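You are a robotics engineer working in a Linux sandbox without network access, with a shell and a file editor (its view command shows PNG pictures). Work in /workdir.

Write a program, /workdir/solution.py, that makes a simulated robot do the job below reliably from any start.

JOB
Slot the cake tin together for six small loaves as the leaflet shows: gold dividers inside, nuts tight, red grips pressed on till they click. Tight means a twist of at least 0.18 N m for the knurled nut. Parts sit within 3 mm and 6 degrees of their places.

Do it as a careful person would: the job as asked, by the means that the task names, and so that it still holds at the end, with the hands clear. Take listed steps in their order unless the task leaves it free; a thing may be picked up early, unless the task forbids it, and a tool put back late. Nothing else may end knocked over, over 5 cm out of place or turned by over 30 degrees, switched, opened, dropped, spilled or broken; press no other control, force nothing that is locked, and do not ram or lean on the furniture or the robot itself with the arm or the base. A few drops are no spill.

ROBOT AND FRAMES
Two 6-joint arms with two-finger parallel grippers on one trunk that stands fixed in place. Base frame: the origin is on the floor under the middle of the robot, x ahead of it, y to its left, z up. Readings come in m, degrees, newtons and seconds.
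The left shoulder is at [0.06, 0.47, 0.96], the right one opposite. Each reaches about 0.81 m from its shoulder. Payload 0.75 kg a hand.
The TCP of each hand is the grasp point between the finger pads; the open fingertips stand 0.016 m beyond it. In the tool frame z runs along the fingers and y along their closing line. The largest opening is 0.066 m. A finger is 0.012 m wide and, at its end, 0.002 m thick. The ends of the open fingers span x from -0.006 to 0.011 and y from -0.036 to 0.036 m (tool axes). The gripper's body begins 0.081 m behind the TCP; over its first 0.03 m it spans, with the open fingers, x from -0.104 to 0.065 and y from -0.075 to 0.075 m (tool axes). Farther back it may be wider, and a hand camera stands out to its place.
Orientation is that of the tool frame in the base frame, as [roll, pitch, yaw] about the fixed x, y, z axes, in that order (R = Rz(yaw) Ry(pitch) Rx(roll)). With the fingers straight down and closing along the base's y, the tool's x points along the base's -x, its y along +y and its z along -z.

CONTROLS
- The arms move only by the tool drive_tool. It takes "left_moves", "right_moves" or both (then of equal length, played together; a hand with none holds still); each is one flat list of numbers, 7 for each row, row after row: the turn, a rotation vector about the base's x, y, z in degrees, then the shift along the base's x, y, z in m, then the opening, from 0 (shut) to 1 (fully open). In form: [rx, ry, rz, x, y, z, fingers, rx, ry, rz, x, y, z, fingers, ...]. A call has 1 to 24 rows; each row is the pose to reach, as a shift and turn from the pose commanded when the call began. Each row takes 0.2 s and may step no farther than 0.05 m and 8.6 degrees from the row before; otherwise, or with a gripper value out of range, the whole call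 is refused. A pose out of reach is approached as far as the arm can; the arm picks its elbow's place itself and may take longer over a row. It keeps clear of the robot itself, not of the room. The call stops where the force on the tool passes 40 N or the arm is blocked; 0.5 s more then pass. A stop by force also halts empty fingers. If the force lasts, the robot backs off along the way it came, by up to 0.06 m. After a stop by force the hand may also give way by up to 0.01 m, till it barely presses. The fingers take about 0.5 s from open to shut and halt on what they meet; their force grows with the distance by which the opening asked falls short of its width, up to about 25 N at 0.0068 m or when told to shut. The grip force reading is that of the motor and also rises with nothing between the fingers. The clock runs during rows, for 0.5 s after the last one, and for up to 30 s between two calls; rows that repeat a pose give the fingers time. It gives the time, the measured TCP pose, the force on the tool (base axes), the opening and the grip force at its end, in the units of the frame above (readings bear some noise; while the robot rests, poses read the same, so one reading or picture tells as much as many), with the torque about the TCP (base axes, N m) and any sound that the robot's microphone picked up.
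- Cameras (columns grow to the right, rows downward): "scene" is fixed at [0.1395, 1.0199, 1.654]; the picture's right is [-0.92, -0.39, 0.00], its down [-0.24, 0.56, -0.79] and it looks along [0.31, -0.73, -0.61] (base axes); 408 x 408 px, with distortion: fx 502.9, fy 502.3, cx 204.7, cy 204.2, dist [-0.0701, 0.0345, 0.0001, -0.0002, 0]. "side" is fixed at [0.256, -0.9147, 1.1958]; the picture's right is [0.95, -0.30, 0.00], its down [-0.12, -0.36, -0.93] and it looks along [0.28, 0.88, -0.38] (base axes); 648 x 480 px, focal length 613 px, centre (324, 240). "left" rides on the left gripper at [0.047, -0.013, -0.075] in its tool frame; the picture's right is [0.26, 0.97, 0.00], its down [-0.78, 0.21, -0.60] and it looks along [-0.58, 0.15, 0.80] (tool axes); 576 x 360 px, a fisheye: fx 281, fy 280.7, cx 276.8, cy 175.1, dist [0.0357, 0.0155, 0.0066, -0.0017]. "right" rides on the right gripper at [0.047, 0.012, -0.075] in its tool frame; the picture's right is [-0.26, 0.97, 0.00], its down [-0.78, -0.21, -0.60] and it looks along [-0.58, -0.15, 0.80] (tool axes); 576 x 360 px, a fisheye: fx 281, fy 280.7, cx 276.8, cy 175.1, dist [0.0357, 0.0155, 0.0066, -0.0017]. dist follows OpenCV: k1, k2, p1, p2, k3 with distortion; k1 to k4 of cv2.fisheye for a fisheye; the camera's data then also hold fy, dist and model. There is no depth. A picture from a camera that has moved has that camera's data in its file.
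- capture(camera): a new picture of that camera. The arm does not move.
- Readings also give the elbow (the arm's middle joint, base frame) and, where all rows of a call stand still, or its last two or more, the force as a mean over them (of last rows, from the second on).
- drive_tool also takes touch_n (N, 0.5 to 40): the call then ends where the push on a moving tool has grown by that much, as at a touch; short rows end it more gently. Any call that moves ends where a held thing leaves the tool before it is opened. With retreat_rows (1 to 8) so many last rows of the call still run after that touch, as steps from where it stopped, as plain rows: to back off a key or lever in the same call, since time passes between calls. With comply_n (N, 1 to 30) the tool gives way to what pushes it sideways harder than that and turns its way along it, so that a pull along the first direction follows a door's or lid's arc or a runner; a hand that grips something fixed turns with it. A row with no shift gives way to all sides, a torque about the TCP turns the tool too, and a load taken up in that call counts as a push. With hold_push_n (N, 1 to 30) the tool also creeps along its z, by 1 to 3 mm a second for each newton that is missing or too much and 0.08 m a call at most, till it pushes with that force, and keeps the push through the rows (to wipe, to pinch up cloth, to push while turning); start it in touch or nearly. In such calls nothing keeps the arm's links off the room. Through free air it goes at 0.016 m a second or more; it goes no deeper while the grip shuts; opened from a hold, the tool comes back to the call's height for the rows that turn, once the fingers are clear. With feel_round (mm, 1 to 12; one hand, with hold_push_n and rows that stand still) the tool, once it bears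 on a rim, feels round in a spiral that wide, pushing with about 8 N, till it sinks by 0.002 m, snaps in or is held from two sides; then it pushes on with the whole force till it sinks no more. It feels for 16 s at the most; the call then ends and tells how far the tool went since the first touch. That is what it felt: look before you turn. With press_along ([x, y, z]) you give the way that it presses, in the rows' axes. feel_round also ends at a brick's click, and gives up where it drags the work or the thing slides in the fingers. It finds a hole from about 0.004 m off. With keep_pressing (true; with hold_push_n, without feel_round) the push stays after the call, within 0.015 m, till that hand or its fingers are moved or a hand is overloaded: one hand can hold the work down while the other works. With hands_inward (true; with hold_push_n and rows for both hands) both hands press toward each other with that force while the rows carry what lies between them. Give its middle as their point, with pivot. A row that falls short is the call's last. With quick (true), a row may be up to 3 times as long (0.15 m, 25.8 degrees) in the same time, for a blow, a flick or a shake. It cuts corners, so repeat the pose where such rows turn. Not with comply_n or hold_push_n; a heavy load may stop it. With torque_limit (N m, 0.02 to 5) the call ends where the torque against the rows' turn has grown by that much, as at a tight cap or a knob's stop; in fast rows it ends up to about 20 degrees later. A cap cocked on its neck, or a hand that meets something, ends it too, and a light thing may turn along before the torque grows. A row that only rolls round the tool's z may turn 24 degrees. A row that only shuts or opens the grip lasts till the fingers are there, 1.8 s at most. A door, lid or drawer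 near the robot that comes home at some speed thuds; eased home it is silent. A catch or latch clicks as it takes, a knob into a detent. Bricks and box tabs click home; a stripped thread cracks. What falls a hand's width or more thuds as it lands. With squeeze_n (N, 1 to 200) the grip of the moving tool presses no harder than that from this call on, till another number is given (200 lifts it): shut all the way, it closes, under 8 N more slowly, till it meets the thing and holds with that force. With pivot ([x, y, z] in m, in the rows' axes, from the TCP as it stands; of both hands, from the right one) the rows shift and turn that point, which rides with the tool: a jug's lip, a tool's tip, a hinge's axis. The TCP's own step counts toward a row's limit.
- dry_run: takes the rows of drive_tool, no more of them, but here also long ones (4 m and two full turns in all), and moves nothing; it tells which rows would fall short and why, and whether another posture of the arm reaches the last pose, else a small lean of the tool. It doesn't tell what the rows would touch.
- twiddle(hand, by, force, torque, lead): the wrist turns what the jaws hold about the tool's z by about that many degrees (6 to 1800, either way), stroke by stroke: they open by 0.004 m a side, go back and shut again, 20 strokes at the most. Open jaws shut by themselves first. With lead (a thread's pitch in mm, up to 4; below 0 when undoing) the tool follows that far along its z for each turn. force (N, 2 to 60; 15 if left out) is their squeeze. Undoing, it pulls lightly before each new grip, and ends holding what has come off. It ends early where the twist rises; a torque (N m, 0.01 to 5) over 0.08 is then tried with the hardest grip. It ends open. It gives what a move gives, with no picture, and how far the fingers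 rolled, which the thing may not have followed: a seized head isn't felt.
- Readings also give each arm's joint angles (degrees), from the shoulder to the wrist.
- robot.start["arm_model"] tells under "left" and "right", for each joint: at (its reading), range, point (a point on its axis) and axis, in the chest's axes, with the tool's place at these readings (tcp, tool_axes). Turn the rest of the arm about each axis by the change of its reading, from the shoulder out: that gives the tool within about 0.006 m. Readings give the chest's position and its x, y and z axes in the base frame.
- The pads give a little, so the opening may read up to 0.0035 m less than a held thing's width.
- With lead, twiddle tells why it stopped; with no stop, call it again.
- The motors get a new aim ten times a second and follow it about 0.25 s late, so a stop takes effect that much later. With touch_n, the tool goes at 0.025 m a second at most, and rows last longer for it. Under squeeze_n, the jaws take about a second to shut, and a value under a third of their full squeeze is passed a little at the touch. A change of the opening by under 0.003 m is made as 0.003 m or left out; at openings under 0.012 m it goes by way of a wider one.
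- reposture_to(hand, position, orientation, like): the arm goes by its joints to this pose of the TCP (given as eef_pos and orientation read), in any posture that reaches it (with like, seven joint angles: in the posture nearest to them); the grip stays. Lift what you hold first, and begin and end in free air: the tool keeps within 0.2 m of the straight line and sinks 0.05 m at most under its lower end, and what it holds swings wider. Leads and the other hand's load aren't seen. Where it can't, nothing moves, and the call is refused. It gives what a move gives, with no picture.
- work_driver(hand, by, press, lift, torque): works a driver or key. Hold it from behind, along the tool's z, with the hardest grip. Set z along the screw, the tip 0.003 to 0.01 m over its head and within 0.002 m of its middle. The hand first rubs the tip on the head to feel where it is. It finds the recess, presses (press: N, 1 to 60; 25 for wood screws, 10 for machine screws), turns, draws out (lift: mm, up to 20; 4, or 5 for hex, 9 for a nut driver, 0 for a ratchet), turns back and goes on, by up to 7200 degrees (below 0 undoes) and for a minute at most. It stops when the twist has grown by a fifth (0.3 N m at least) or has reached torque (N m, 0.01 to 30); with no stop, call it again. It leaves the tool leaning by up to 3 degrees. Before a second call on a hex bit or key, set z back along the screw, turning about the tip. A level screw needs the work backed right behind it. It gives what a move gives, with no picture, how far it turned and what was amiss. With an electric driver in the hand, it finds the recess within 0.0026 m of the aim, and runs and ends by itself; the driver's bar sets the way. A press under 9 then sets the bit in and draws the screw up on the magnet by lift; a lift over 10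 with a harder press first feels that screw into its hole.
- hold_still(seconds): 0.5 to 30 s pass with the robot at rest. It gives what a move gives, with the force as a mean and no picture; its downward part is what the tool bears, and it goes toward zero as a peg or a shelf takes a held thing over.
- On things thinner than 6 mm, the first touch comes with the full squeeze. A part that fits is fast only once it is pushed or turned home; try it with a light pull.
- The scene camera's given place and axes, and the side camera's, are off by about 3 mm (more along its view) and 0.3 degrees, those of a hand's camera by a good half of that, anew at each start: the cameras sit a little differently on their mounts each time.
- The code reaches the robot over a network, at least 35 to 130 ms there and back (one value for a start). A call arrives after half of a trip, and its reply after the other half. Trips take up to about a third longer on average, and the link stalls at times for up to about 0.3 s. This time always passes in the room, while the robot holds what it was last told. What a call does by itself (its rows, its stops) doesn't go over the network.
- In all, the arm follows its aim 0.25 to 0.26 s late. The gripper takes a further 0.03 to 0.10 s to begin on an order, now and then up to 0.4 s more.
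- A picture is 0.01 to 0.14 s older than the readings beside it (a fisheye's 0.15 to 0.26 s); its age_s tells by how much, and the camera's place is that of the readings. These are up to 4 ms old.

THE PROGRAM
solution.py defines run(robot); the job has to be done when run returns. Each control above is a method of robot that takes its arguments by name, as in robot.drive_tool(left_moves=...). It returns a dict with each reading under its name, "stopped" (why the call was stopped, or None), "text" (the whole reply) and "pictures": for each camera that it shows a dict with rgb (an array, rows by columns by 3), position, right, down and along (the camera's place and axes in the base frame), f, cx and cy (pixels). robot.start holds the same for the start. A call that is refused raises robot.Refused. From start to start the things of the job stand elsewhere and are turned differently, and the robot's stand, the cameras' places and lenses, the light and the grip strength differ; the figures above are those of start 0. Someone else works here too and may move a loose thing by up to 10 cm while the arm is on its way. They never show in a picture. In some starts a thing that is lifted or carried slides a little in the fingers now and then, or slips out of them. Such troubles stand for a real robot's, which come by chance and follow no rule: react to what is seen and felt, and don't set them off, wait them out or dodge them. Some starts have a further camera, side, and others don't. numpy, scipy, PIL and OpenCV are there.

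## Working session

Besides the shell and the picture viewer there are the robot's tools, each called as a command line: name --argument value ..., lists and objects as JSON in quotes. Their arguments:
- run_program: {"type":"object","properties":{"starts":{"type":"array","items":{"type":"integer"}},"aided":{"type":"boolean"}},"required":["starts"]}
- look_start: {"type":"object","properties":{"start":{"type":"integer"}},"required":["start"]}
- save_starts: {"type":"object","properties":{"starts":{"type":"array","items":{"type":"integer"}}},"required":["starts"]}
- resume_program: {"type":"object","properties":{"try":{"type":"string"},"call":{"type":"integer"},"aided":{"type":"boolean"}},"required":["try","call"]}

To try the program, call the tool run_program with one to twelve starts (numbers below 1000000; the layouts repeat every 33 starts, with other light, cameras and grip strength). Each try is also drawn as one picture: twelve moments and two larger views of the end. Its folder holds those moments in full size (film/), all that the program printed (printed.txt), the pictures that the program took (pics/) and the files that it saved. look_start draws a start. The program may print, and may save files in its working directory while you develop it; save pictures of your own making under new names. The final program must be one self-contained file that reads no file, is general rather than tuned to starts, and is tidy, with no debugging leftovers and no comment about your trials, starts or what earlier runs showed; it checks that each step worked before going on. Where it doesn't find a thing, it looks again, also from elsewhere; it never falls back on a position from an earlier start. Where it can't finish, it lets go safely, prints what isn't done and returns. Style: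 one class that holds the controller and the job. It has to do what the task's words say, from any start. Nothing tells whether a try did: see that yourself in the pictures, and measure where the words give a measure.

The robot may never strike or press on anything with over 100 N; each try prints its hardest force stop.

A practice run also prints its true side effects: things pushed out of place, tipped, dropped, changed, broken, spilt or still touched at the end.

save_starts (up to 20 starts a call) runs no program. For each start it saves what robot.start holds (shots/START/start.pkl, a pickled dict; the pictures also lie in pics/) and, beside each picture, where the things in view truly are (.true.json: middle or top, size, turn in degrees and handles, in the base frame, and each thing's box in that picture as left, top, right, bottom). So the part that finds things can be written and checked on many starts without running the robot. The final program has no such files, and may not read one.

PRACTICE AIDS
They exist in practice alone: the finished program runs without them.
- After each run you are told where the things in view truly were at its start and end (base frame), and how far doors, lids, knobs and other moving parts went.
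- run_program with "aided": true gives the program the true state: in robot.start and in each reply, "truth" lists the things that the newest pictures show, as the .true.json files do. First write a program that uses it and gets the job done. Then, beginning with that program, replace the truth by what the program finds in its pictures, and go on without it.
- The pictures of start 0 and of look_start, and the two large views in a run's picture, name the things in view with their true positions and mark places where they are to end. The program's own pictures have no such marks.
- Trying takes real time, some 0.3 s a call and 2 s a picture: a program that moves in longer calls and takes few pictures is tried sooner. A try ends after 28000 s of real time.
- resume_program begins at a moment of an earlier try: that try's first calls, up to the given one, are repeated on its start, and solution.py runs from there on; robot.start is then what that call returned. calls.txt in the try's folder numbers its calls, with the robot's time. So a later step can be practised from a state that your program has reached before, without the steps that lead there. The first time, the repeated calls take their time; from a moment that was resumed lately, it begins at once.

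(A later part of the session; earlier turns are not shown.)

run_program --starts '[55,64,41,49,37,43,44,47,50,58]' --aided true

```text
start 55: the program ran to its end; ended at 1943 s after 1229 calls; force stops 1, the hardest at 40 N; side effects: none; picture: runs/051_start55/film.png
truly, at the start (base frame, m): tin floor plate middle [0.568, -0.126, 0.782], turned -89.0 degrees; side wall middle [0.565, 0.18, 0.783], turned -90.0 degrees; side wall middle [0.675, 0.18, 0.783], turned -90.0 degrees; middle divider middle [0.62, 0.18, 0.783], turned -90.0 degrees; end wall middle [0.54, -0.326, 0.783], turned 4.0 degrees; end wall middle [0.548, -0.446, 0.783], turned 4.0 degrees; cross divider middle [0.544, -0.386, 0.783], turned 4.0 degrees; cross divider middle [0.552, -0.506, 0.783], turned 4.0 degrees; knurled nut middle [0.412, 0.343, 0.747], turned -62.0 degrees; knurled nut middle [0.428, 0.249, 0.755], turned -130.0 degrees; knurled nut middle [0.425, 0.147, 0.755], turned -90.0 degrees; knurled nut middle [0.447, 0.035, 0.752], turned 18.0 degrees; tin grip middle [0.51, 0.296, 0.756], turned 53.0 degrees; tin grip middle [0.513, 0.146, 0.756], turned 25.0 degrees; small wall stand middle [0.545, 0.18, 0.754], turned -90.0 degrees; large wall stand middle [0.546, -0.416, 0.754], turned -86.0 degrees
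truly, at the end (base frame, m): tin floor plate middle [0.452, -0.059, 0.782], turned -2.0 degrees; side wall middle [0.449, -0.149, 0.779], turned -2.0 degrees; side wall middle [0.456, 0.03, 0.779], turned -2.0 degrees; middle divider middle [0.452, -0.059, 0.779], turned -2.0 degrees; end wall middle [0.542, -0.063, 0.779], turned 88.0 degrees; end wall middle [0.362, -0.056, 0.779], turned 88.0 degrees; cross divider middle [0.482, -0.061, 0.779], turned 88.0 degrees; cross divider middle [0.422, -0.058, 0.779], turned 88.0 degrees; knurled nut middle [0.358, 0.043, 0.827], turned -176.0 degrees; knurled nut middle [0.35, -0.153, 0.821], turned 30.0 degrees; knurled nut middle [0.554, 0.036, 0.821], turned -105.0 degrees; knurled nut middle [0.547, -0.161, 0.821], turned 28.0 degrees; tin grip middle [0.485, 0.311, 0.756], turned 50.0 degrees; tin grip middle [0.482, 0.161, 0.756], turned 23.0 degrees; small wall stand middle [0.515, 0.194, 0.754], turned -92.0 degrees; cake tin leaflet middle [0.84, -0.026, 0.873], turned -84.0 degrees
CRASH 1943s KeyboardInterrupt() script:2835/persist:2752/persist:2612/logged:2751/tb:2756

start 64: the program ran to its end; ended at 1497 s after 937 calls; force stops 3, the hardest at 51 N; side effects: tin floor is still touched; tin nut0 is still touched; picture: runs/051_start64/film.png
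truly, at the start (base frame, m): tin floor plate middle [0.382, -0.068, 0.782], turned 172.0 degrees; side wall middle [0.465, 0.23, 0.783], turned -90.0 degrees; side wall middle [0.575, 0.23, 0.783], turned -90.0 degrees; middle divider middle [0.52, 0.23, 0.783], turned -90.0 degrees; end wall middle [0.435, -0.269, 0.783], turned 0.0 degrees; end wall middle [0.435, -0.389, 0.783], turned 0.0 degrees; cross divider middle [0.435, -0.329, 0.783], turned 0.0 degrees; cross divider middle [0.435, -0.449, 0.783], turned 0.0 degrees; knurled nut middle [0.302, 0.342, 0.755], turned -117.0 degrees; knurled nut middle [0.324, 0.444, 0.747], turned 153.0 degrees; knurled nut middle [0.325, 0.197, 0.755], turned -90.0 degrees; knurled nut middle [0.276, 0.124, 0.752], turned 3.0 degrees; tin grip middle [0.455, 0.386, 0.752], turned -35.0 degrees; tin grip middle [0.381, 0.195, 0.756], turned -35.0 degrees; small wall stand middle [0.445, 0.23, 0.754], turned -90.0 degrees; large wall stand middle [0.435, -0.359, 0.754], turned -90.0 degrees
truly, at the end (base frame, m): tin floor plate middle [0.367, -0.08, 0.782], turned 141.0 degrees; side wall middle [0.31, -0.15, 0.779], turned -39.0 degrees; side wall middle [0.424, -0.011, 0.779], turned -39.0 degrees; middle divider middle [0.367, -0.08, 0.779], turned -39.0 degrees; end wall middle [0.436, -0.137, 0.779], turned 51.0 degrees; end wall middle [0.297, -0.023, 0.779], turned 51.0 degrees; cross divider middle [0.389, -0.099, 0.779], turned 51.0 degrees; cross divider middle [0.343, -0.062, 0.779], turned 51.0 degrees; knurled nut middle [0.369, 0.062, 0.851], turned -22.0 degrees; knurled nut middle [0.324, 0.444, 0.747], turned 153.0 degrees; knurled nut middle [0.353, 0.059, 0.827], turned 44.0 degrees; knurled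 nut middle [0.276, 0.125, 0.752], turned 5.0 degrees; tin grip middle [0.456, 0.387, 0.752], turned -32.0 degrees; tin grip middle [0.382, 0.197, 0.756], turned -35.0 degrees; large wall stand middle [0.435, -0.395, 0.754], turned -89.0 degrees; small wall stand middle [0.446, 0.232, 0.754], turned -90.0 degrees
CRASH 1497s KeyboardInterrupt() script:2835/persist:2752/persist:2612/logged:2751/tb:2756

start 41: the program ran to its end; ended at 1575 s after 1136 calls; force stops 0; side effects: none; picture: runs/051_start41/film.png
truly, at the start (base frame, m): tin floor plate middle [0.596, -0.021, 0.782], turned -94.0 degrees; side wall middle [0.615, 0.28, 0.783], turned -90.0 degrees; side wall middle [0.725, 0.28, 0.783], turned -90.0 degrees; middle divider middle [0.67, 0.28, 0.783], turned -90.0 degrees; end wall middle [0.608, -0.221, 0.783], turned 1.0 degrees; end wall middle [0.61, -0.341, 0.783], turned 1.0 degrees; cross divider middle [0.609, -0.281, 0.783], turned 1.0 degrees; cross divider middle [0.611, -0.401, 0.783], turned 1.0 degrees; knurled nut middle [0.424, 0.398, 0.752], turned 73.0 degrees; knurled nut middle [0.612, 0.436, 0.747], turned 4.0 degrees; knurled nut middle [0.489, 0.237, 0.755], turned -73.0 degrees; knurled nut middle [0.431, 0.18, 0.754], turned 2.0 degrees; tin grip middle [0.508, 0.337, 0.756], turned 36.0 degrees; tin grip middle [0.543, 0.225, 0.759], turned -90.0 degrees; small wall stand middle [0.595, 0.28, 0.754], turned -90.0 degrees
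truly, at the end (base frame, m): tin floor plate middle [0.456, -0.015, 0.782], turned 119.0 degrees; side wall middle [0.535, 0.028, 0.779], turned 119.0 degrees; side wall middle [0.377, -0.059, 0.779], turned 119.0 degrees; middle divider middle [0.456, -0.016, 0.779], turned 119.0 degrees; end wall middle [0.413, 0.063, 0.779], turned -151.0 degrees; end wall middle [0.5, -0.095, 0.779], turned -151.0 degrees; cross divider middle [0.442, 0.01, 0.779], turned -151.0 degrees; cross divider middle [0.47, -0.042, 0.779], turned -151.0 degrees; knurled nut middle [0.417, -0.149, 0.821], turned -65.0 degrees; knurled nut middle [0.322, 0.023, 0.821], turned -179.0 degrees; knurled nut middle [0.589, -0.053, 0.821], turned -112.0 degrees; knurled nut middle [0.494, 0.119, 0.821], turned 24.0 degrees; tin grip middle [0.535, 0.028, 0.812], turned 118.0 degrees; tin grip middle [0.377, -0.059, 0.812], turned -61.0 degrees; small wall stand middle [0.565, 0.291, 0.754], turned -93.0 degrees; large wall stand middle [0.612, -0.341, 0.754], turned -88.0 degrees
END wall 0.5 1.0 0.6 1.0 1.4 0.9 1.3 | nut 1.7 0.9 0.9 0.7 | grip 1.0 1.1 | tilt 0 | s 34 | l 30

start 49: the program ran to its end; ended at 1315 s after 949 calls; force stops 0; side effects: tin nut1 is still touched; picture: runs/051_start49/film.png
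truly, at the start (base frame, m): tin floor plate middle [0.544, 0.035, 0.782], turned -97.0 degrees; side wall middle [0.565, 0.33, 0.783], turned -90.0 degrees; side wall middle [0.675, 0.33, 0.783], turned -90.0 degrees; middle divider middle [0.62, 0.33, 0.783], turned -90.0 degrees; end wall middle [0.549, -0.175, 0.783], turned -2.0 degrees; end wall middle [0.545, -0.295, 0.783], turned -2.0 degrees; cross divider middle [0.547, -0.235, 0.783], turned -2.0 degrees; cross divider middle [0.543, -0.355, 0.783], turned -2.0 degrees; knurled nut middle [0.511, 0.353, 0.755], turned -176.0 degrees; knurled nut middle [0.41, 0.513, 0.747], turned 116.0 degrees; knurled nut middle [0.425, 0.297, 0.755], turned -90.0 degrees; knurled nut middle [0.38, 0.237, 0.754], turned 138.0 degrees; tin grip middle [0.366, 0.382, 0.748], turned -111.0 degrees; tin grip middle [0.493, 0.275, 0.759], turned -90.0 degrees; small wall stand middle [0.545, 0.33, 0.754], turned -90.0 degrees; large wall stand middle [0.546, -0.265, 0.754], turned -92.0 degrees
truly, at the end (base frame, m): tin floor plate middle [0.447, 0.073, 0.782], turned 176.0 degrees; side wall middle [0.453, 0.162, 0.779], turned 176.0 degrees; side wall middle [0.44, -0.018, 0.779], turned 176.0 degrees; middle divider middle [0.447, 0.073, 0.779], turned 176.0 degrees; end wall middle [0.357, 0.079, 0.779], turned -94.0 degrees; end wall middle [0.537, 0.066, 0.779], turned -94.0 degrees; cross divider middle [0.417, 0.075, 0.779], turned -94.0 degrees; cross divider middle [0.477, 0.07, 0.779], turned -94.0 degrees; knurled nut middle [0.552, 0.164, 0.821], turned 144.0 degrees; knurled nut middle [0.407, 0.444, 0.785], turned 114.0 degrees; knurled nut middle [0.356, 0.178, 0.821], turned -23.0 degrees; knurled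 nut middle [0.538, -0.033, 0.821], turned 51.0 degrees; tin grip middle [0.408, 0.364, 0.756], turned 161.0 degrees; tin grip middle [0.46, 0.291, 0.759], turned -91.0 degrees; small wall stand middle [0.513, 0.346, 0.754], turned -91.0 degrees; cake tin leaflet middle [0.84, 0.041, 0.873], turned -94.0 degrees
CRASH 1315s KeyboardInterrupt() script:2835/persist:2752/persist:2612/logged:2751/tb:2756

start 37: the program ran to its end; ended at 1666 s after 1204 calls; force stops 0; side effects: none; picture: runs/051_start37/film.png
truly, at the start (base frame, m): tin floor plate middle [0.375, 0.034, 0.782], turned 91.0 degrees; side wall middle [0.465, 0.33, 0.783], turned -90.0 degrees; side wall middle [0.575, 0.33, 0.783], turned -90.0 degrees; middle divider middle [0.52, 0.33, 0.783], turned -90.0 degrees; end wall middle [0.458, -0.177, 0.783], turned -1.0 degrees; end wall middle [0.456, -0.297, 0.783], turned -1.0 degrees; cross divider middle [0.457, -0.237, 0.783], turned -1.0 degrees; cross divider middle [0.455, -0.357, 0.783], turned -1.0 degrees; knurled nut middle [0.279, 0.471, 0.752], turned 124.0 degrees; knurled nut middle [0.395, 0.489, 0.747], turned 69.0 degrees; knurled nut middle [0.325, 0.297, 0.755], turned -90.0 degrees; knurled nut middle [0.325, 0.231, 0.755], turned -90.0 degrees; tin grip middle [0.422, 0.394, 0.756], turned -117.0 degrees; tin grip middle [0.388, 0.263, 0.756], turned -105.0 degrees; small wall stand middle [0.445, 0.33, 0.754], turned -90.0 degrees; large wall stand middle [0.456, -0.267, 0.754], turned -91.0 degrees
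truly, at the end (base frame, m): tin floor plate middle [0.381, 0.067, 0.782], turned 0.0 degrees; side wall middle [0.377, 0.157, 0.779], turned -180.0 degrees; side wall middle [0.379, -0.023, 0.779], turned -180.0 degrees; middle divider middle [0.378, 0.067, 0.779], turned -179.0 degrees; end wall middle [0.288, 0.066, 0.779], turned -89.0 degrees; end wall middle [0.468, 0.068, 0.779], turned -89.0 degrees; cross divider middle [0.348, 0.067, 0.779], turned -89.0 degrees; cross divider middle [0.408, 0.067, 0.779], turned -89.0 degrees; knurled nut middle [0.284, -0.033, 0.821], turned -170.0 degrees; knurled nut middle [0.282, 0.164, 0.821], turned 69.0 degrees; knurled nut middle [0.479, 0.166, 0.821], turned 158.0 degrees; knurled nut middle [0.481, -0.031, 0.821], turned -141.0 degrees; tin grip middle [0.379, -0.023, 0.812], turned 0.0 degrees; tin grip middle [0.377, 0.157, 0.812], turned 1.0 degrees; small wall stand middle [0.442, 0.335, 0.754], turned -90.0 degrees; large wall stand middle [0.455, -0.295, 0.754], turned -89.0 degrees
END wall 2.8 3.0 3.2 3.0 3.0 3.0 3.0 | nut 1.0 1.4 1.1 0.3 | grip 3.0 3.3 | tilt 0 | s 8 | l 28 ["1471:can't see the grip in the hand", "1525:can't see the grip in the hand", "1577:can't see the grip in the hand"]

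start 43: the program ran to its end; ended at 653 s after 568 calls; force stops 5, the hardest at 56 N; side effects: tin end1 is still touched; tin nut3 is still touched; picture: runs/051_start43/film.png
truly, at the start (base frame, m): tin floor plate middle [0.523, 0.029, 0.782], turned -83.0 degrees; side wall middle [0.565, 0.33, 0.783], turned -90.0 degrees; side wall middle [0.675, 0.33, 0.783], turned -90.0 degrees; middle divider middle [0.62, 0.33, 0.783], turned -90.0 degrees; end wall middle [0.534, -0.176, 0.783], turned -3.0 degrees; end wall middle [0.527, -0.296, 0.783], turned -3.0 degrees; cross divider middle [0.53, -0.236, 0.783], turned -3.0 degrees; cross divider middle [0.524, -0.356, 0.783], turned -3.0 degrees; knurled nut middle [0.498, 0.401, 0.755], turned 109.0 degrees; knurled nut middle [0.486, 0.353, 0.755], turned 13.0 degrees; knurled nut middle [0.441, 0.287, 0.755], turned 79.0 degrees; knurled nut middle [0.375, 0.206, 0.752], turned -127.0 degrees; tin grip middle [0.386, 0.494, 0.748], turned 33.0 degrees; tin grip middle [0.388, 0.293, 0.756], turned -43.0 degrees; small wall stand middle [0.545, 0.33, 0.754], turned -90.0 degrees
truly, at the end (base frame, m): tin floor plate middle [0.446, 0.217, 0.798], turned -71.0 degrees; side wall middle [0.362, 0.185, 0.785], turned -71.0 degrees; side wall middle [0.531, 0.245, 0.804], turned -71.0 degrees; middle divider middle [0.447, 0.215, 0.795], turned -71.0 degrees; end wall middle [0.476, 0.13, 0.792], turned 19.0 degrees; end wall middle [0.417, 0.301, 0.797], turned 20.0 degrees; cross divider middle [0.457, 0.187, 0.794], turned 20.0 degrees; cross divider middle [0.437, 0.244, 0.795], turned 20.0 degrees; knurled nut middle [0.472, 0.427, 0.755], turned 110.0 degrees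; knurled nut middle [0.461, 0.379, 0.755], turned 14.0 degrees; knurled nut middle [0.403, 0.343, 0.76], turned 18.0 degrees; knurled nut middle [0.502, 0.339, 0.856], turned -176.0 degrees; tin grip middle [0.388, 0.507, 0.748], turned 16.0 degrees; tin grip middle [0.338, 0.332, 0.748], turned -1.0 degrees; small wall stand middle [0.52, 0.358, 0.754], turned -89.0 degrees; large wall stand middle [0.527, -0.301, 0.754], turned -92.0 degrees
CRASH 653s KeyboardInterrupt() script:2835/persist:2752/persist:2611/recover:2759/tb:2756

start 44: the program ran to its end; ended at 1356 s after 971 calls; force stops 0; side effects: none; picture: runs/051_start44/film.png
truly, at the start (base frame, m): tin floor plate middle [0.523, 0.042, 0.782], turned -97.0 degrees; side wall middle [0.515, 0.33, 0.783], turned -90.0 degrees; side wall middle [0.625, 0.33, 0.783], turned -90.0 degrees; middle divider middle [0.57, 0.33, 0.783], turned -90.0 degrees; end wall middle [0.486, -0.181, 0.783], turned 1.0 degrees; end wall middle [0.489, -0.301, 0.783], turned 1.0 degrees; cross divider middle [0.488, -0.241, 0.783], turned 1.0 degrees; cross divider middle [0.49, -0.361, 0.783], turned 1.0 degrees; knurled nut middle [0.387, 0.463, 0.755], turned -117.0 degrees; knurled nut middle [0.39, 0.33, 0.755], turned 25.0 degrees; knurled nut middle [0.327, 0.287, 0.752], turned 22.0 degrees; knurled nut middle [0.329, 0.201, 0.753], turned -115.0 degrees; tin grip middle [0.314, 0.414, 0.752], turned -173.0 degrees; tin grip middle [0.464, 0.286, 0.756], turned -133.0 degrees; small wall stand middle [0.495, 0.33, 0.754], turned -90.0 degrees; large wall stand middle [0.488, -0.271, 0.754], turned -89.0 degrees
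truly, at the end (base frame, m): tin floor plate middle [0.398, 0.061, 0.782], turned 173.0 degrees; side wall middle [0.409, 0.15, 0.779], turned 173.0 degrees; side wall middle [0.386, -0.028, 0.779], turned 173.0 degrees; middle divider middle [0.398, 0.061, 0.779], turned 173.0 degrees; end wall middle [0.309, 0.072, 0.779], turned -97.0 degrees; end wall middle [0.487, 0.05, 0.779], turned -98.0 degrees; cross divider middle [0.368, 0.065, 0.779], turned -97.0 degrees; cross divider middle [0.428, 0.057, 0.779], turned -97.0 degrees; knurled nut middle [0.483, -0.049, 0.821], turned 159.0 degrees; knurled nut middle [0.312, 0.171, 0.821], turned 98.0 degrees; knurled nut middle [0.288, -0.024, 0.821], turned 56.0 degrees; knurled nut middle [0.508, 0.146, 0.821], turned -49.0 degrees; tin grip middle [0.386, -0.028, 0.812], turned -7.0 degrees; tin grip middle [0.409, 0.151, 0.812], turned -7.0 degrees; small wall stand middle [0.494, 0.331, 0.754], turned -90.0 degrees; large wall stand middle [0.488, -0.296, 0.754], turned -88.0 degrees
END wall 0.9 0.2 0.4 0.4 0.4 0.4 0.4 | nut 1.1 0.6 1.1 1.1 | grip 1.2 1.2 | tilt 0 | s 5 | l 24

start 47: the program ran to its end; ended at 1892 s after 1256 calls; force stops 1, the hardest at 49 N; side effects: none; picture: runs/051_start47/film.png
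truly, at the start (base frame, m): tin floor plate middle [0.455, -0.038, 0.782], turned -86.0 degrees; side wall middle [0.465, 0.28, 0.783], turned -90.0 degrees; side wall middle [0.575, 0.28, 0.783], turned -90.0 degrees; middle divider middle [0.52, 0.28, 0.783], turned -90.0 degrees; end wall middle [0.447, -0.232, 0.783], turned 1.0 degrees; end wall middle [0.449, -0.352, 0.783], turned 1.0 degrees; cross divider middle [0.448, -0.292, 0.783], turned 1.0 degrees; cross divider middle [0.451, -0.412, 0.783], turned 1.0 degrees; knurled nut middle [0.412, 0.393, 0.755], turned 3.0 degrees; knurled nut middle [0.467, 0.465, 0.747], turned 143.0 degrees; knurled nut middle [0.301, 0.215, 0.755], turned 176.0 degrees; knurled nut middle [0.28, 0.155, 0.754], turned 50.0 degrees; tin grip middle [0.347, 0.492, 0.748], turned 87.0 degrees; tin grip middle [0.393, 0.225, 0.759], turned -90.0 degrees; small wall stand middle [0.445, 0.28, 0.754], turned -90.0 degrees; large wall stand middle [0.449, -0.322, 0.754], turned -89.0 degrees
truly, at the end (base frame, m): tin floor plate middle [0.315, 0.021, 0.782], turned 114.0 degrees; side wall middle [0.399, 0.056, 0.779], turned 114.0 degrees; side wall middle [0.234, -0.017, 0.779], turned 114.0 degrees; middle divider middle [0.316, 0.02, 0.779], turned 114.0 degrees; end wall middle [0.28, 0.102, 0.779], turned -156.0 degrees; end wall middle [0.353, -0.063, 0.779], turned -156.0 degrees; cross divider middle [0.304, 0.047, 0.779], turned -156.0 degrees; cross divider middle [0.329, -0.008, 0.779], turned -156.0 degrees; knurled nut middle [0.445, -0.03, 0.821], turned -166.0 degrees; knurled nut middle [0.265, -0.109, 0.821], turned -3.0 degrees; knurled nut middle [0.366, 0.15, 0.821], turned -127.0 degrees; knurled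 nut middle [0.264, 0.178, 0.752], turned 99.0 degrees; tin grip middle [0.347, 0.492, 0.748], turned 87.0 degrees; tin grip middle [0.383, 0.262, 0.759], turned -92.0 degrees; large wall stand middle [0.449, -0.345, 0.754], turned -87.0 degrees
CRASH 1892s KeyboardInterrupt() script:2835/persist:2752/persist:2612/logged:2751/tb:2756

start 50: the program ran to its end; ended at 1639 s after 1112 calls; force stops 0; side effects: none; picture: runs/051_start50/film.png
truly, at the start (base frame, m): tin floor plate middle [0.478, -0.022, 0.782], turned -88.0 degrees; side wall middle [0.515, 0.28, 0.783], turned -90.0 degrees; side wall middle [0.625, 0.28, 0.783], turned -90.0 degrees; middle divider middle [0.57, 0.28, 0.783], turned -90.0 degrees; end wall middle [0.491, -0.233, 0.783], turned 0.0 degrees; end wall middle [0.491, -0.353, 0.783], turned 0.0 degrees; cross divider middle [0.491, -0.293, 0.783], turned 0.0 degrees; cross divider middle [0.491, -0.413, 0.783], turned 0.0 degrees; knurled nut middle [0.363, 0.438, 0.747], turned -146.0 degrees; knurled nut middle [0.392, 0.296, 0.755], turned 89.0 degrees; knurled nut middle [0.378, 0.234, 0.755], turned 11.0 degrees; knurled nut middle [0.359, 0.136, 0.752], turned 36.0 degrees; tin grip middle [0.321, 0.283, 0.753], turned -42.0 degrees; tin grip middle [0.477, 0.25, 0.756], turned 81.0 degrees; small wall stand middle [0.495, 0.28, 0.754], turned -90.0 degrees; large wall stand middle [0.491, -0.323, 0.754], turned -90.0 degrees
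truly, at the end (base frame, m): tin floor plate middle [0.4, 0.028, 0.782], turned 83.0 degrees; side wall middle [0.489, 0.017, 0.779], turned 83.0 degrees; side wall middle [0.311, 0.039, 0.779], turned 83.0 degrees; middle divider middle [0.4, 0.028, 0.779], turned 83.0 degrees; end wall middle [0.411, 0.118, 0.779], turned 173.0 degrees; end wall middle [0.389, -0.061, 0.779], turned 173.0 degrees; cross divider middle [0.404, 0.058, 0.779], turned 173.0 degrees; cross divider middle [0.396, -0.002, 0.779], turned 173.0 degrees; knurled nut middle [0.315, 0.138, 0.821], turned -112.0 degrees; knurled nut middle [0.29, -0.057, 0.821], turned -78.0 degrees; knurled nut middle [0.485, -0.082, 0.821], turned -14.0 degrees; knurled nut middle [0.511, 0.113, 0.821], turned 50.0 degrees; tin grip middle [0.311, 0.039, 0.812], turned -98.0 degrees; tin grip middle [0.489, 0.017, 0.812], turned -96.0 degrees; large wall stand middle [0.491, -0.347, 0.754], turned -89.0 degrees; small wall stand middle [0.509, 0.296, 0.754], turned -88.0 degrees
END wall 1.0 0.2 1.0 1.3 0.3 0.3 1.0 | nut 1.3 0.4 1.3 1.3 | grip 1.3 1.3 | tilt 0 | s 21 | l 24

start 58: the program ran to its end; ended at 1085 s after 784 calls; force stops 0; side effects: tin nut3 is still touched; picture: runs/051_start58/film.png
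truly, at the start (base frame, m): tin floor plate middle [0.531, 0.032, 0.782], turned -98.0 degrees; side wall middle [0.565, 0.33, 0.783], turned -90.0 degrees; side wall middle [0.675, 0.33, 0.783], turned -90.0 degrees; middle divider middle [0.62, 0.33, 0.783], turned -90.0 degrees; end wall middle [0.52, -0.185, 0.783], turned 2.0 degrees; end wall middle [0.525, -0.305, 0.783], turned 2.0 degrees; cross divider middle [0.522, -0.245, 0.783], turned 2.0 degrees; cross divider middle [0.527, -0.365, 0.783], turned 2.0 degrees; knurled nut middle [0.437, 0.534, 0.747], turned -68.0 degrees; knurled nut middle [0.373, 0.426, 0.752], turned 54.0 degrees; knurled nut middle [0.393, 0.296, 0.755], turned 89.0 degrees; knurled nut middle [0.482, 0.222, 0.755], turned -146.0 degrees; tin grip middle [0.541, 0.483, 0.753], turned 70.0 degrees; tin grip middle [0.538, 0.294, 0.756], turned 98.0 degrees; small wall stand middle [0.545, 0.33, 0.754], turned -90.0 degrees
truly, at the end (base frame, m): tin floor plate middle [0.444, 0.047, 0.782], turned -98.0 degrees; side wall middle [0.356, 0.061, 0.779], turned -99.0 degrees; side wall middle [0.533, 0.033, 0.779], turned -99.0 degrees; middle divider middle [0.444, 0.047, 0.779], turned -99.0 degrees; end wall middle [0.431, -0.042, 0.779], turned -9.0 degrees; end wall middle [0.458, 0.136, 0.779], turned -9.0 degrees; cross divider middle [0.44, 0.018, 0.779], turned -9.0 degrees; cross divider middle [0.449, 0.077, 0.779], turned -9.0 degrees; knurled nut middle [0.437, 0.534, 0.747], turned -68.0 degrees; knurled nut middle [0.556, 0.13, 0.821], turned 48.0 degrees; knurled nut middle [0.361, 0.159, 0.821], turned 165.0 degrees; knurled nut middle [0.483, 0.413, 0.786], turned -113.0 degrees; tin grip middle [0.407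, 0.382, 0.756], turned 166.0 degrees; tin grip middle [0.431, 0.296, 0.756], turned 156.0 degrees; small wall stand middle [0.512, 0.34, 0.754], turned -90.0 degrees; small blue tray middle [0.755, 0.575, 0.76], turned -90.0 degrees
CRASH 1085s KeyboardInterrupt() script:2835/persist:2752/persist:2612/logged:2751/tb:2756
```

```bash
cd /workdir; for s in 49 58; do echo "-- $s"; grep -v -E "lower left|^ *[0-9]+s #[0-9]+    |checkpoint" runs/051_start$s/log.txt | tail -32 | cut -c1-190; done
```

```text
-- 49
 538s #416 lowered left -0.4 in 25 calls seat err 0.1 [ 1.1  0.6  0.  -0.2 -0.1 -0.1] t0 []
 540s #420  offset 0.6 grid [ 0.6 -0.4  0.2] max 1.1
 581s #455   started True [0.5 0.5]
 699s #518 nut True ['-', '-', '-', '235@821'] [-0.1 -0.5  0. ] y0.1 t0 grid [ 0.6 -0.4  0.2] max 1.5
 728s #538 turned [444.5  53.4] 84 off [ 3.1 -0.2] 2.3 [-0.4 -0.8  0. ] y0.3 t0 ['-', '-', '-', '235@821']
 775s #578   started True [0.3 0.4]
 892s #639 nut True ['328@821', '-', '-', '235@821'] [-1.3 -0.8  0. ] y0.4 t0 grid [-0.  -0.   0.2] max 0.4
   [stop] 919s row 10 (left hand): the held thing left the tool; the commanded 
 950s #683 turned [444.5  65.4] -4 off [2.3 3.3] 0.1 [-0.2 -1.3 -0. ] y0.5 t0 ['328@821', '-', '-', '235@821']
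1008s #728   started True [0.7 0.4]
1120s #792 nut True ['328@821', '161@821', '-', '235@821'] [-1.3 -1.  -0. ] y-0.2 t0 grid [-0.1 -0.6  0.2] max 1.3
1137s #803 !! RuntimeError nuts:2652/fit_all:2649/fit_nut_on:2804/fit_nut_on:2423/steady:2300
Trouble: can't hold the tin still
1154s #817 recovered [-1.2 -0.4 -0. ] y-0.2 t0
1166s #827 !! RuntimeError nuts:2652/fit_all:2649/fit_nut_on:2804/fit_nut_on:2423/steady:2300
Trouble: can't hold the tin still
1182s #841 recovered [-1.3 -0.6 -0. ] y-0.1 t0
1194s #851 !! RuntimeError nuts:2652/fit_all:2649/fit_nut_on:2804/fit_nut_on:2423/steady:2300
Trouble: can't hold the tin still
1209s #865 recovered [-1.4 -0.3 -0. ] y-0.2 t0
1225s #879 !! RuntimeError nuts:2652/fit_all:2649/fit_nut_on:2804/fit_nut_on:2423/steady:2300
Trouble: can't hold the tin still
1241s #893 recovered [-1.4 -0.5 -0. ] y-0.2 t0
1254s #903 !! RuntimeError nuts:2652/fit_all:2649/fit_nut_on:2804/fit_nut_on:2423/steady:2300
Trouble: can't hold the tin still
1269s #917 recovered [-1.4 -0.6 -0. ] y-0.2 t0
1282s #928  close False [('l', '0.0', array([ 1. , -0.4,  1.3]))]
1302s #940   search 4 views  ['g[-1.7 -2.1 -0. ] ', 'g[-0.1 -0.4  0.4] ', 'n[-0.3 -0.1  0.3] ']
1302s #940   look_again nut [478.1 421.4 755.1] lean -0 calls 10 None | old [ 71.1 -23.6   0.1] y64.0 t0
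1315s #949 !! RuntimeError nuts:2652/fit_all:2649/fit_nut_on:2804/fit_nut_on:2423/steady:2300
CRASH 1315s KeyboardInterrupt() script:2835/persist:2752/persist:2612/logged:2751/tb:2756
end calls 949 t 1314.9
-- 58
 342s #220 slid small stand [ 8.3 -0.4  0. ] got [ 5.5 -1.3] -0.1 [0.4 1.2 0. ] y0.4 t0 gap 1.7
 385s #258 lowered left 0.4 in 20 calls seat err 1.5 [ 1.1 -0.8 -0.4  0.1 -0.1  0. ] t0 [-0.   0.1  0. ]
 435s #303 lowered left 0.3 in 28 calls seat err 0.0 [ 0.9  0.8 -0.3  0.3 -0.1 -0.2] t0 []
   [stop] 449s row 4 (right hand): the held thing left the tool; the commanded 
 450s #314 !! RuntimeError end_walls:2640/place_walls:2235/place_wall:2214/lift_wall:2103/rise:1439/go:1432/drive:1375/send:1321
Trouble: the wall has slipped out of the fingers
 461s #323  shows wall True [ 1.7 -0.3  1.6] y0.3 t0
 461s #323 recovered [1.7 0.2 0. ] y0.3 t0
 507s #363 lowered left 0.1 in 24 calls seat err 0.0 [ 0.2  0.1 -0.6  0.1 -0.2 -0.3] t0 []
 550s #405 lowered left -0.1 in 27 calls seat err 0.0 [ 0.9  0.5 -0.1  0.2 -0.  -0.3] t0 []
 592s #443 lowered left -0.5 in 23 calls seat err 0.2 [-0.4  1.   0.1  0.1 -0.1 -0.2] t0 []
 594s #447  offset 0.8 grid [ 0.  -0.2  0.2] max 0.9
 641s #489   started True [0.2 0.5]
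 751s #547 nut True ['-', '-', '-', '147@821'] [2.3 0.7 0. ] y0.1 t0 grid [-0.3 -0.5  0.2] max 1.3
 776s #566 turned [447.3  53.3] 81 off [ 2.7 -4.4] -0.4 [2. 1. 0.] y-0.3 t0 ['-', '-', '-', '146@821']
 828s #609   started True [0.2 0.4]
 950s #677 nut True ['263@821', '-', '-', '146@821'] [1.5 1.  0. ] y-0.5 t0 grid [ 0.2 -0.4  0.2] max 1.2
 967s #688 !! RuntimeError nuts:2652/fit_all:2649/fit_nut_on:2804/fit_nut_on:2423/steady:2300
Trouble: can't hold the tin still
 987s #703 recovered [1.8 0.9 0. ] y-0.6 t0
1000s #713 !! RuntimeError nuts:2652/fit_all:2649/fit_nut_on:2804/fit_nut_on:2423/steady:2300
Trouble: can't hold the tin still
1018s #728 recovered [1.8 1.1 0. ] y-0.6 t0
1030s #738 !! RuntimeError nuts:2652/fit_all:2649/fit_nut_on:2804/fit_nut_on:2423/steady:2300
Trouble: can't hold the tin still
1046s #752 recovered [1.6 0.9 0. ] y-0.6 t0
1058s #761 !! RuntimeError nuts:2652/fit_all:2649/fit_nut_on:2804/fit_nut_on:2423/steady:2300
Trouble: can't hold the tin still
1074s #775 recovered [1.5 0.9 0. ] y-0.6 t0
1085s #784 !! RuntimeError nuts:2652/fit_all:2649/fit_nut_on:2804/fit_nut_on:2423/steady:2300
CRASH 1085s KeyboardInterrupt() script:2835/persist:2752/persist:2612/logged:2751/tb:2756
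end calls 784 t 1085.2
```

```bash
cd /workdir && cat p4_d_tin.py; grep -n "^def hands_gap" -A22 p3_r_hand.py
```

```text
    # ---- turning the tin

    def corner_tracks(self, arm, frames):
        """The ways in which a hand can follow a stud or a nut through these poses of the plate, and how far."""
        others, tracks = self.obstacles(*(body for body in self.bodies if hangs_on(body, self.plate))), []
        walled = any(wall.parent is self.plate for wall in self.small.walls)
        turns = np.array([wrap(yaw_of(frame) - yaw_of(frames[0])) for frame in frames])
        # On a nut the hand turns with the tin, which trails, but keeps clockwise of it: that can only tighten the nut.
        turns -= np.clip(0.7 * turns, 0, 11 * DEG)
        for corner in self.corners:
            points = [apply(frame @ corner.seat, MM * Z) for frame in frames]
            headings = bearing(arm, points[0]) + turns if corner.part else [bearing(arm, point) for point in points]
            shallow = walled and corner.part is None
            for lean, swing in product(range(0, 31 if shallow else 51, 10), range(-100, 61, 20) if corner.part else (-25, 0, 25)):
                tools = [pinch(point, hand_axes(heading + swing * DEG, lean * DEG), (5.5 if walled else 12) * MM)
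                         for point, heading in zip(points, headings)]
                strains = []
                for tool in tools:
                    if effort(arm, tool) > 1 or min(room(tool, 0.04, others, TABLE + WALL_HIGH * walled)) < 5 * MM:
                        break
                    strains.append(effort(arm, tool))
                if len(strains) > 1:
                    cost = max(strains) ** 2 + lean / (25 if shallow else 50) + abs(swing) / 100 + bool(corner.part)
                    width = 2 * (NUT_RADIUS if corner.part else STUD_RADIUS)
                    tracks.append(Record(tools=np.array(tools), count=len(strains), cost=cost, width=width,
                                         opening=width + 0.018, squeeze=12 if corner.part else 200))
        return tracks

    def plan_turn(self, frames):
        """A track for each hand, such that the two take the tin as far as they can through these poses."""
        plans = []
        for left, right in product(*(self.corner_tracks(arm, frames) for arm in self.arms)):
            clear = (hands_gap(left.tools, right.tools) > 0.015) & (left.tools[:, 1, 3] > right.tools[:, 1, 3] - 0.03)
            count = min(left.count, right.count, [*clear, False].index(False))
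            if count > 1:
                plans.append((count, -left.cost - right.cost, (left, right)))
        if not plans:
            raise RuntimeError("can't get both hands on the tin")
        count, _, pair = max(plans, key=lambda plan: plan[:2])
        for track in pair:
            track.tools = track.tools[:count]
        return pair

    def kept_clear(self, frames):
        """Poses of the tin, shifted to the right as far as it takes to clear the small stand and the loose parts."""
        bodies = [self.small, *(part for part in self.loose if part.parent is None and part.local[1, 3] > frames[0][1, 3])]
        points = np.vstack([apply(world(body), body.shape.points) for body in bodies])
        shifts = -np.outer(np.arange(0, 0.06, 2 * MM), Y)
        for frame in frames:
            local = apply(inverse(frame), points - shifts[:, None])
            clear = np.abs(local[..., :2]).max(2).min(1) > PLATE_HALF + 5 * MM
            yield shifted(frame, shifts[clear.argmax()])

    def turn_tin(self, goal, done=lambda: False):
        """Slides the tin towards a pose with both hands, each pinching a stud or a nut."""
        for attempt in range(8):
            start = self.plate.local
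            distance, angle = apart(start, goal)
            if distance < (8 + 2 * attempt) * MM and angle < (5 + attempt) * DEG or done():
                return
            trail = 5 * DEG * np.sign(wrap(yaw_of(goal) - yaw_of(start))) * any(corner.part for corner in self.corners)
            shares = np.linspace(0, 1, int(max(distance / 0.012, angle / (6 * DEG))) + 3)
            frames = [pose(between(start, goal, min(1, 2 * share))[:3, 3], between(start, goal, share))
                      @ flat(0, 0, 0, share * trail) for share in shares]
            holds = list(zip(self.arms, self.plan_turn([start, *self.kept_clear(frames[1:])])))
            if not self.pinch_corners(holds):
                continue
            before = self.hand_line()
            reply = self.drive({arm.side: self.route(arm, [self.plate.local @ inverse(start) @ tool
                                                           for tool in track.tools[1:]], 0.016) for arm, track in holds}, True)
            self.relax(*self.arms)
            self.plate.local = self.hand_line() @ inverse(before) @ self.plate.local
            self.let_go([track.opening for _, track in holds], *self.arms, height=0.06)
            self.loosen(self.plate, planar(9, 4) if reply["stopped"] else planar(3, 1.5))
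            for stand in (self.small, self.large):
                self.loosen(stand, planar(1.5, 0.5))
            self.confirm(self.plate, *self.arms)
        raise RuntimeError("the tin doesn't follow the hands")

    def pinch_corners(self, holds):
        """Shuts hands on studs or nuts, given as (arm, track). False if the tin has moved or they miss."""
        start, arms = self.plate.local, [arm for arm, _ in holds]
        for arm, track in holds:
            arm.opening = track.opening
        self.fly([(arm, shifted(track.tools[0], 0.055 * Z)) for arm, track in holds])
        if not self.confirm(self.plate, *arms) or apart(self.plate.local, start)[0] > 8 * MM:
            return False
        goals = [(arm, self.plate.local @ inverse(start) @ track.tools[0]) for arm, track in holds]
        if self.close_on(goals, [track.width for _, track in holds], [track.squeeze for _, track in holds]):
            return True
        self.let_go([track.opening for _, track in holds], *arms, height=0.06)
        self.loosen(self.plate, planar(3, 1.5))
        self.confirm(self.plate, *arms)
        return False

    def hand_line(self):
        """The level frame between the two hands' pads."""
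        a, b = (apply(arm.hand.local, PAD) for arm in self.arms)
        return flat(*(a + b)[:2] / 2, 0, np.arctan2(*(a - b)[1::-1]))

    def tin_places(self):
        """Places beside the small stand at which the tin can turn, from the nearest to the farthest."""
        side = apply(self.small.local, (self.small.shape.boxes[0, 1, 0], 0, 0))[1]
        return [(max(self.front + back, 0.385), side - SWEEP, TABLE) for back in (0.01, 0.035, 0.06)]

    def present(self, tasks, strain):
        """Turns the tin, where needed, till the left hand can do one of the tasks, and returns that one."""
        for attempt in range(4):
            ready = [task for task in tasks if strain(self.plate.local, task) <= 1]
            if ready:
                return ready[0]
            choices, yaw = [], yaw_of(self.plate.local)
            for frame in self.kept_clear([flat(x, y + nearer, z, yaw + angle * DEG) for (x, y, z), nearer, angle in
                                          product(self.tin_places(), (0, 0.035), range(-170, 171, 10))]):
                angle = wrap(yaw_of(frame) - yaw) / DEG
                strains = np.array([strain(frame, task) for task in tasks])
                gain = np.interp(strains, (0.5, 0.85, 1, 3), (1, 0.8, 0.1, 0)).sum()
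                choices.append((gain - abs(angle + 10) / 250 - 2 * apart(frame, self.plate.local)[0], frame))
            goal = max(choices, key=lambda choice: choice[0])[1]
            self.clear_way(goal)
            self.turn_tin(goal, lambda: min(strain(self.plate.local, task) for task in tasks) < 0.75)
        raise RuntimeError("can't turn the tin to where the hand reaches")

    def work_pose(self):
        """A pose for the tin in which each arm works along one set of walls."""
        choices = []
        for place, yaw in product(self.tin_places(), range(-60, -34, 5)):
            frame = flat(*place, yaw * DEG)
            cost = sum(self.wall_hold(arm, wall, [frame @ seat]).cost for arm, wall, seat in (
                (self.left, self.small.walls[0], wall_seat(LONG_ROWS[0], False)),
                (self.left, self.small.walls[0], wall_seat(LONG_ROWS[-1], False)),
                (self.right, self.large.walls[0], wall_seat(CROSS_ROWS[0], True)),
                (self.right, self.large.walls[0], wall_seat(CROSS_ROWS[-1], True))))
            choices.append((cost + abs(yaw + 45) / 100 + 6 * max(0, self.front + 0.04 - place[0]), frame))
        return facing(min(choices, key=lambda choice: choice[0])[1], yaw_of(self.plate.local))

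    def clear_way(self, goal, slide=0 * X):
        """Moves the loose parts away from where the tin is going to turn, and from where the small stand is to slide."""
        centres = np.linspace(self.plate.local[:2, 3], goal[:2, 3], 5)

        def in_the_way(part):
            points = apply(world(part), part.shape.points[::4])
            ahead = min(self.board_edge(point - share * slide)[0] for point in points for share in (0, 0.5, 1))
            return (part.parent is None or not part.flat) and (
                length(centres - points[:, None, :2]).min() < SWEEP + 0.01 or (slide.any() and ahead < 8 * MM))

        for attempt in range(12):
            blocking = [part for part in self.loose if in_the_way(part)]
            if blocking:
                self.move_part(blocking[attempt % len(blocking)])

    def make_room(self, work):
        """Finds the nuts and the grips, and clears the table for the tin."""
        self.search_loose()
        self.clear_way(work, self.stand_slide(work))
        self.park(self.left)
        short = SWEEP + 3 * MM - off_board(self.large.local, self.large.shape, work[:3, 3])[0]
        short = min(short, 0.037 - apart(self.large.local, self.large.home)[0])
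        if short > 4 * MM:
            self.slide_stand(self.right, self.large, self.large.walls[1], -short * self.large.local[:3, 1])
30:def hands_gap(a, b):
31-    """The room between two hands, for tool poses or arrays of them."""
32-    a, b = (np.einsum("...ij,kj->...ki", tool[..., :3, :3], HAND_BALLS[:, :3]) + tool[..., None, :3, 3]
33-            for tool in (np.asarray(a), np.asarray(b)))
34-    return np.min(length(a[..., None, :] - b[..., None, :, :]) - np.add.outer(*[HAND_BALLS[:, 3]] * 2), (-2, -1))
35-
36-
37-def room(tool, gap, points, floor):
38-    """The least distance of a hand's fingers, and of its body, from these points and from the floor."""
39-    local = apply(inverse(tool), points)
40-    local = local[length(local + 0.08 * Z) < 0.2]
41-    folded = np.c_[local[:, 0], np.abs(local[:, 1]) - gap / 2, local[:, 2]]
42-    heights = hand_points(tool, gap)[:, 2] - floor
43-    count = 8 * len(BODY_LUMPS)
44-    return [min(low.min(), *((spots @ faces[:, :3].T + faces[:, 3]).max(1).min(initial=1) for faces in lumps))
45-            for spots, lumps, low in ((folded, FINGER_FACES, heights[:-count] + 0.01), (local, BODY_FACES, heights[-count:]))]
46-
47-
48-def pinch(point, axes, depth):
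49-    """The tool pose with these axes whose pads are centred on a point and reach so far below it."""
50-    corners = np.array([(8 * MM, 0, TIP), (-2.3 * MM, 0, TIP)]) @ axes.T
51-    back = (-depth - (corners[:, 2].min() - corners[:, 2].mean())) / axes[2, 2]
52-    return pose(point + axes[:, 2] * back - corners.mean(0), axes)
```

```bash
cd /workdir && for s in 43 ; do echo "-- $s"; grep -v -E "checkpoint" runs/051_start$s/log.txt | tail -26 | cut -c1-190; done
```

```text
-- 43
 565s #476   lower left 5.6 [ 0.5 -0.7] Fz 15.7
 572s #485   lower left 5.6 [ 0.6 -0.3] Fz 16.0
 578s #493   lower left 8.5 [2.6 0.3] Fz -6.5
 586s #502   lower left 5.7 [2.9 1. ] Fz 7.7
 593s #511   lower left 5.6 [ 0.9 -0.6] Fz 9.7
 599s #519   lower left 10.0 [ 1.5 -0.1] Fz -6.9
 606s #528   lower left 5.6 [1.7 0.8] Fz 5.9
 614s #537   lower left 8.0 [ 1.7 -0.7] Fz -4.7
 614s #537 !! RuntimeError nuts:2652/fit_all:2649/fit_nut_on:2804/fit_nut_on:2427
Trouble: a nut doesn't go on to its stud
   [stop] 627s row 11 (left hand): the force on the tool passed its limit at 52
 628s #544 !! RuntimeError recover:2597/put_back:2587/set_down:1812/carry:2764/carry:1427/fly:2767/fly:1417/drive:1378
Trouble: a move was stopped: stopped in row 11 (left hand): the force on the tool passed its limit at 52 N (the readings are from after the stop); the commanded pose is now the measured one
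   [stop] 633s row 3 (left hand): the force on the tool passed its limit at 48 
 634s #550 !! RuntimeError recover:2597/put_back:2587/set_down:1812/carry:2764/carry:1427/fly:2767/fly:1417/drive:1378
Trouble: a move was stopped: stopped in row 3 (left hand): the force on the tool passed its limit at 48 N (the readings are from after the stop); the commanded pose is now the measured one
   [stop] 640s row 4 (left hand): the force on the tool passed its limit at 56 
 640s #556 !! RuntimeError recover:2597/put_back:2587/set_down:1812/carry:2764/carry:1427/fly:2767/fly:1417/drive:1378
Trouble: a move was stopped: stopped in row 4 (left hand): the force on the tool passed its limit at 56 N (the readings are from after the stop); the commanded pose is now the measured one
   [stop] 646s row 4 (left hand): the force on the tool passed its limit at 49 
 647s #562 !! RuntimeError recover:2597/put_back:2587/set_down:1812/carry:2764/carry:1427/fly:2767/fly:1417/drive:1378
Trouble: a move was stopped: stopped in row 4 (left hand): the force on the tool passed its limit at 49 N (the readings are from after the stop); the commanded pose is now the measured one
   [stop] 652s row 5 (left hand): the force on the tool passed its limit at 48 
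 653s #568 !! RuntimeError recover:2597/put_back:2587/set_down:1812/carry:2764/carry:1427/fly:2767/fly:1417/drive:1378
CRASH 653s KeyboardInterrupt() script:2835/persist:2752/persist:2611/recover:2759/tb:2756
end calls 568 t 653.0
```

```bash
cd /workdir && grep -v -E "checkpoint" runs/051_start43/log.txt | sed -n '/offset/,/!!/p' | cut -c1-150 | head -20; for s in 64 55; do echo "-- $s"; grep -v -E "checkpoint|^ *[0-9]+s #[0-9]+    |Trouble" runs/051_start$s/log.txt | sed -n '/offset/,$p' | sed -E 's/ RuntimeError.*\/([a-z_]+:[0-9]+\/[a-z_]+:[0-9]+)$/ \1/' | awk '/lower left/{printf "%s ", $5; next}{print}' | cut -c1-210; done
```

```text
 500s #410  offset -0.3 grid [-0.1 -0.5  0.2] max 1.1
 539s #444   lower left 4.9 [-0.8 -1.1] Fz 17.1
 546s #452   lower left 9.3 [ 0.5 -0.4] Fz 12.7
 552s #460   lower left 5.3 [-0.6 -0.3] Fz 14.4
 558s #468   lower left 9.4 [-1.3  0.7] Fz 11.4
 565s #476   lower left 5.6 [ 0.5 -0.7] Fz 15.7
 572s #485   lower left 5.6 [ 0.6 -0.3] Fz 16.0
 578s #493   lower left 8.5 [2.6 0.3] Fz -6.5
 586s #502   lower left 5.7 [2.9 1. ] Fz 7.7
 593s #511   lower left 5.6 [ 0.9 -0.6] Fz 9.7
 599s #519   lower left 10.0 [ 1.5 -0.1] Fz -6.9
 606s #528   lower left 5.6 [1.7 0.8] Fz 5.9
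 614s #537   lower left 8.0 [ 1.7 -0.7] Fz -4.7
 614s #537 !! RuntimeError nuts:2652/fit_all:2649/fit_nut_on:2804/fit_nut_on:2427
-- 64
 505s #405  offset -1.1 grid [-1.4 -0.5  0.2] max 2.0
 516s #416  offset -2.6 grid [-2.7 -0.6  0.2] max 3.8
 519s #419  offset -2.5 grid [-2.7 -0.6  0.2] max 3.9
 521s #422  offset -1.5 grid [-1.9 -0.8  0.2] max 2.5
 523s #425  offset -0.7 grid [-1.  -0.8  0.3] max 2.0
 525s #428  offset 0.2 grid [-0.4 -0.8  0.3] max 1.6
 530s #433  offset 0.6 grid [-0.2 -0.8  0.2] max 1.4
3.7  586s #474   started False [3.1]
 586s #474 !! fit_nut_on:2804/fit_nut_on:2427
   [stop] 588s row 3 (left hand): the held thing left the tool; the commanded p
 589s #477 !! drive:1375/send:1321
 749s #540   search 27 views MISSING ['n[-4.5 -0.4  0.2] ', 'g[-2.7  1.6 -1.3] ', 'n[-3.7  2.1  0.2] ', 'n[-5.2  0.9 -4.6] ', 'g[-3.8  0.9 -0.2] ']
 749s #540 recovered [-1.6  0.5 -0. ] y-0.3 t0
 762s #548  close False [('l', '0.0', array([-1.2, -0.4, -0.7]))]
 907s #606   search 27 views MISSING ['n[-2.4  0.1  0.1] ', 'g[ 0.   3.  -4.2] ', 'n[-3.4  1.6  0.2] ', 'n[-5.1  1.1 -4.6] ', 'g[-3.8  1.  -0.2] ']
 907s #606   look_again nut [297.9 342.9 754.6] lean -0 calls 56 None | old [-41.1  89.9  -0.4] y-64.0 t0
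15.5    [stop] 954s row 1 (left hand): the force on the tool passed its limit at 45 
 954s #644 !! go:1432/drive:1378
0.2  980s #659 recovered [-2.1  1.1 -0. ] y0.5 t0
15.1 17.0    [stop] 1037s row 1 (left hand): the force on the tool passed its limit at 43 
   [stop] 1038s ft hand): the force on the tool passed its limit at 51 N (the re
1038s #712 !! go:1432/drive:1378
29.0 1215s #781   search 27 views MISSING ['n[-2.4  1.5 -0.4] ', 'g[ 0.8  3.9 -4. ] ', 'n[-3.3  1.8  0.2] ', 'n[-5.   0.7 -4.7] ', 'g[-3.4  0.7 -0.1] ']
1215s #781   look_again nut [362.1 299.1 784.7] lean -0 calls 57 None | old [-2.9  2.1 29.7] y-66.7 t0
1218s #783 recovered [-1.3  0.3 -0. ] y0.2 t0
1270s #825 !! see_held:2740/see_held:2153
30.4 1443s #895   search 27 views MISSING ['n[-2.1  2.2 -0.1] ', 'g[ 1.   4.6 -4. ] ', 'n[-3.   1.6  0.4] ', 'n[-4.8  0.9 -4.7] ', 'g[-3.   0.9 -0.2] ']
1443s #895   look_again nut [365. 295. 786.] lean -0 calls 57 None | old [-4.  2. 31.] y-81.4 t0
1446s #897 recovered [-1.4  1.4 -0. ] y-0.2 t0
1497s #937 !! see_held:2740/see_held:2153
CRASH 1497s KeyboardInterrupt() script:2835/persist:2752/persist:2612/logged:2751/tb:2756
end calls 937 t 1496.8
-- 55
 534s #421  offset -0.3 grid [0.1 0.3 0.2] max 0.9
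 558s #442 turned [ 419.4 -134.7] 76 off [-4.5 -2.4] 2.3 [-0.1 -0.1 -0. ] y0.3 t0 ['-', '-', '-', '-']
3.0  608s #483   started True [-0.   0.1]
 744s #567 nut True ['35@821', '-', '-', '-'] [-0.2 -0.  -0. ] y-0.1 t0 grid [ 0.  -0.   0.2] max 0.7
 795s #602  close False [('l', '23.4', array([ 1. , -2.1, 12.2])), ('r', '24.1', array([-0.7,  0.3, 24.4]))]
 816s #625 turned [ 419.4 -134.9] -14 off [-1.2 -2.2] -1.4 [-0.8 -0.1 -0. ] y0.5 t0 ['35@821', '-', '-', '-']
3.1  862s #663   started True [2.6 0.2]
 987s #732 nut True ['35@821', '26@821', '-', '-'] [-0.9 -0.1 -0. ] y-0.2 t0 grid [-0.3  0.4  0.2] max 1.2
1045s #779 turned [ 419.4 -134.7] -107 off [4.3 7.2] 0.8 [-1.3  0.5 -0. ] y-0.4 t0 ['34@821', '29@821', '-', '-']
3.4 1103s #828   started True [0.1 0.2]
   look 862 l 0.30 n201 strain 1.9 75 - - 29 - - - 22 11 15 - - 8
1170s #865 calibrate left [ 0.2 -0.1  0.3 -0.7 -1.7 -0.8] [ 0.8  0.6 -0.3 -0.6 -0.3 -0.7]
1254s #907 nut True ['34@821', '30@821', '257@821', '-'] [-0.4 -0.2  0. ] y-0.3 t0 grid [-0.6  0.4  0.2] max 1.4
1278s #923  close False [('l', '0.0', array([ 1.2, -1.1,  7.9])), ('r', '25.5', array([-1.5, -0. , -0.7]))]
1299s #942  close False [('l', '0.0', array([ 1.6, -2.8,  7.6])), ('r', '25.5', array([-1. ,  0.1,  0.9]))]
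1334s #971 turned [444.4 -95.2] -178 off [ 7.9 13.7] 1.8 [-0.7 -0.5 -0. ] y-0.5 t0 ['32@821', '30@821', '256@821', '-']
3.6 1397s #1014   started False [4.4]
1397s #1014 !! fit_nut_on:2804/fit_nut_on:2427
   [stop] 1404s row 9 (left hand): the force on the tool passed its limit at 40 
1405s #1020 !! fly:1417/drive:1378
   [stop] 1408s row 3 (left hand): the held thing left the tool; the commanded p
   [stop] 1409s ft hand): the held thing left the tool; the commanded pose is no
1409s #1023 !! drive:1375/send:1321
1576s #1086   search 27 views MISSING ['g[-0.  -0.5 -0.2] ', 'g[-0.9 -0.7  0. ] ']
1576s #1086 recovered [-0.1 -0.7 -0. ] y-0.4 t0
1698s #1129   search 21 views MISSING ['g[-0.1 -0.4 -0.2] ', 'g[-0.9 -0.7  0. ] ']
1698s #1129 !! fit_nut_on:2421/fetch:1825
1705s #1136 recovered [-0.6 -1.1 -0. ] y-0.3 t0
1817s #1179   search 21 views MISSING ['g[ 0.2 -0.6 -0.2] ', 'g[-0.7 -0.8  0. ] ']
1817s #1179 !! fit_nut_on:2421/fetch:1825
1825s #1186 recovered [-0.4 -1.3 -0. ] y-0.3 t0
1943s #1229   search 21 views MISSING ['g[ 0.5 -0.6 -0.2] ', 'g[-0.6 -1.1  0. ] ']
1943s #1229 !! fit_nut_on:2421/fetch:1825
CRASH 1943s KeyboardInterrupt() script:2835/persist:2752/persist:2612/logged:2751/tb:2756
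end calls 1229 t 1942.8
```

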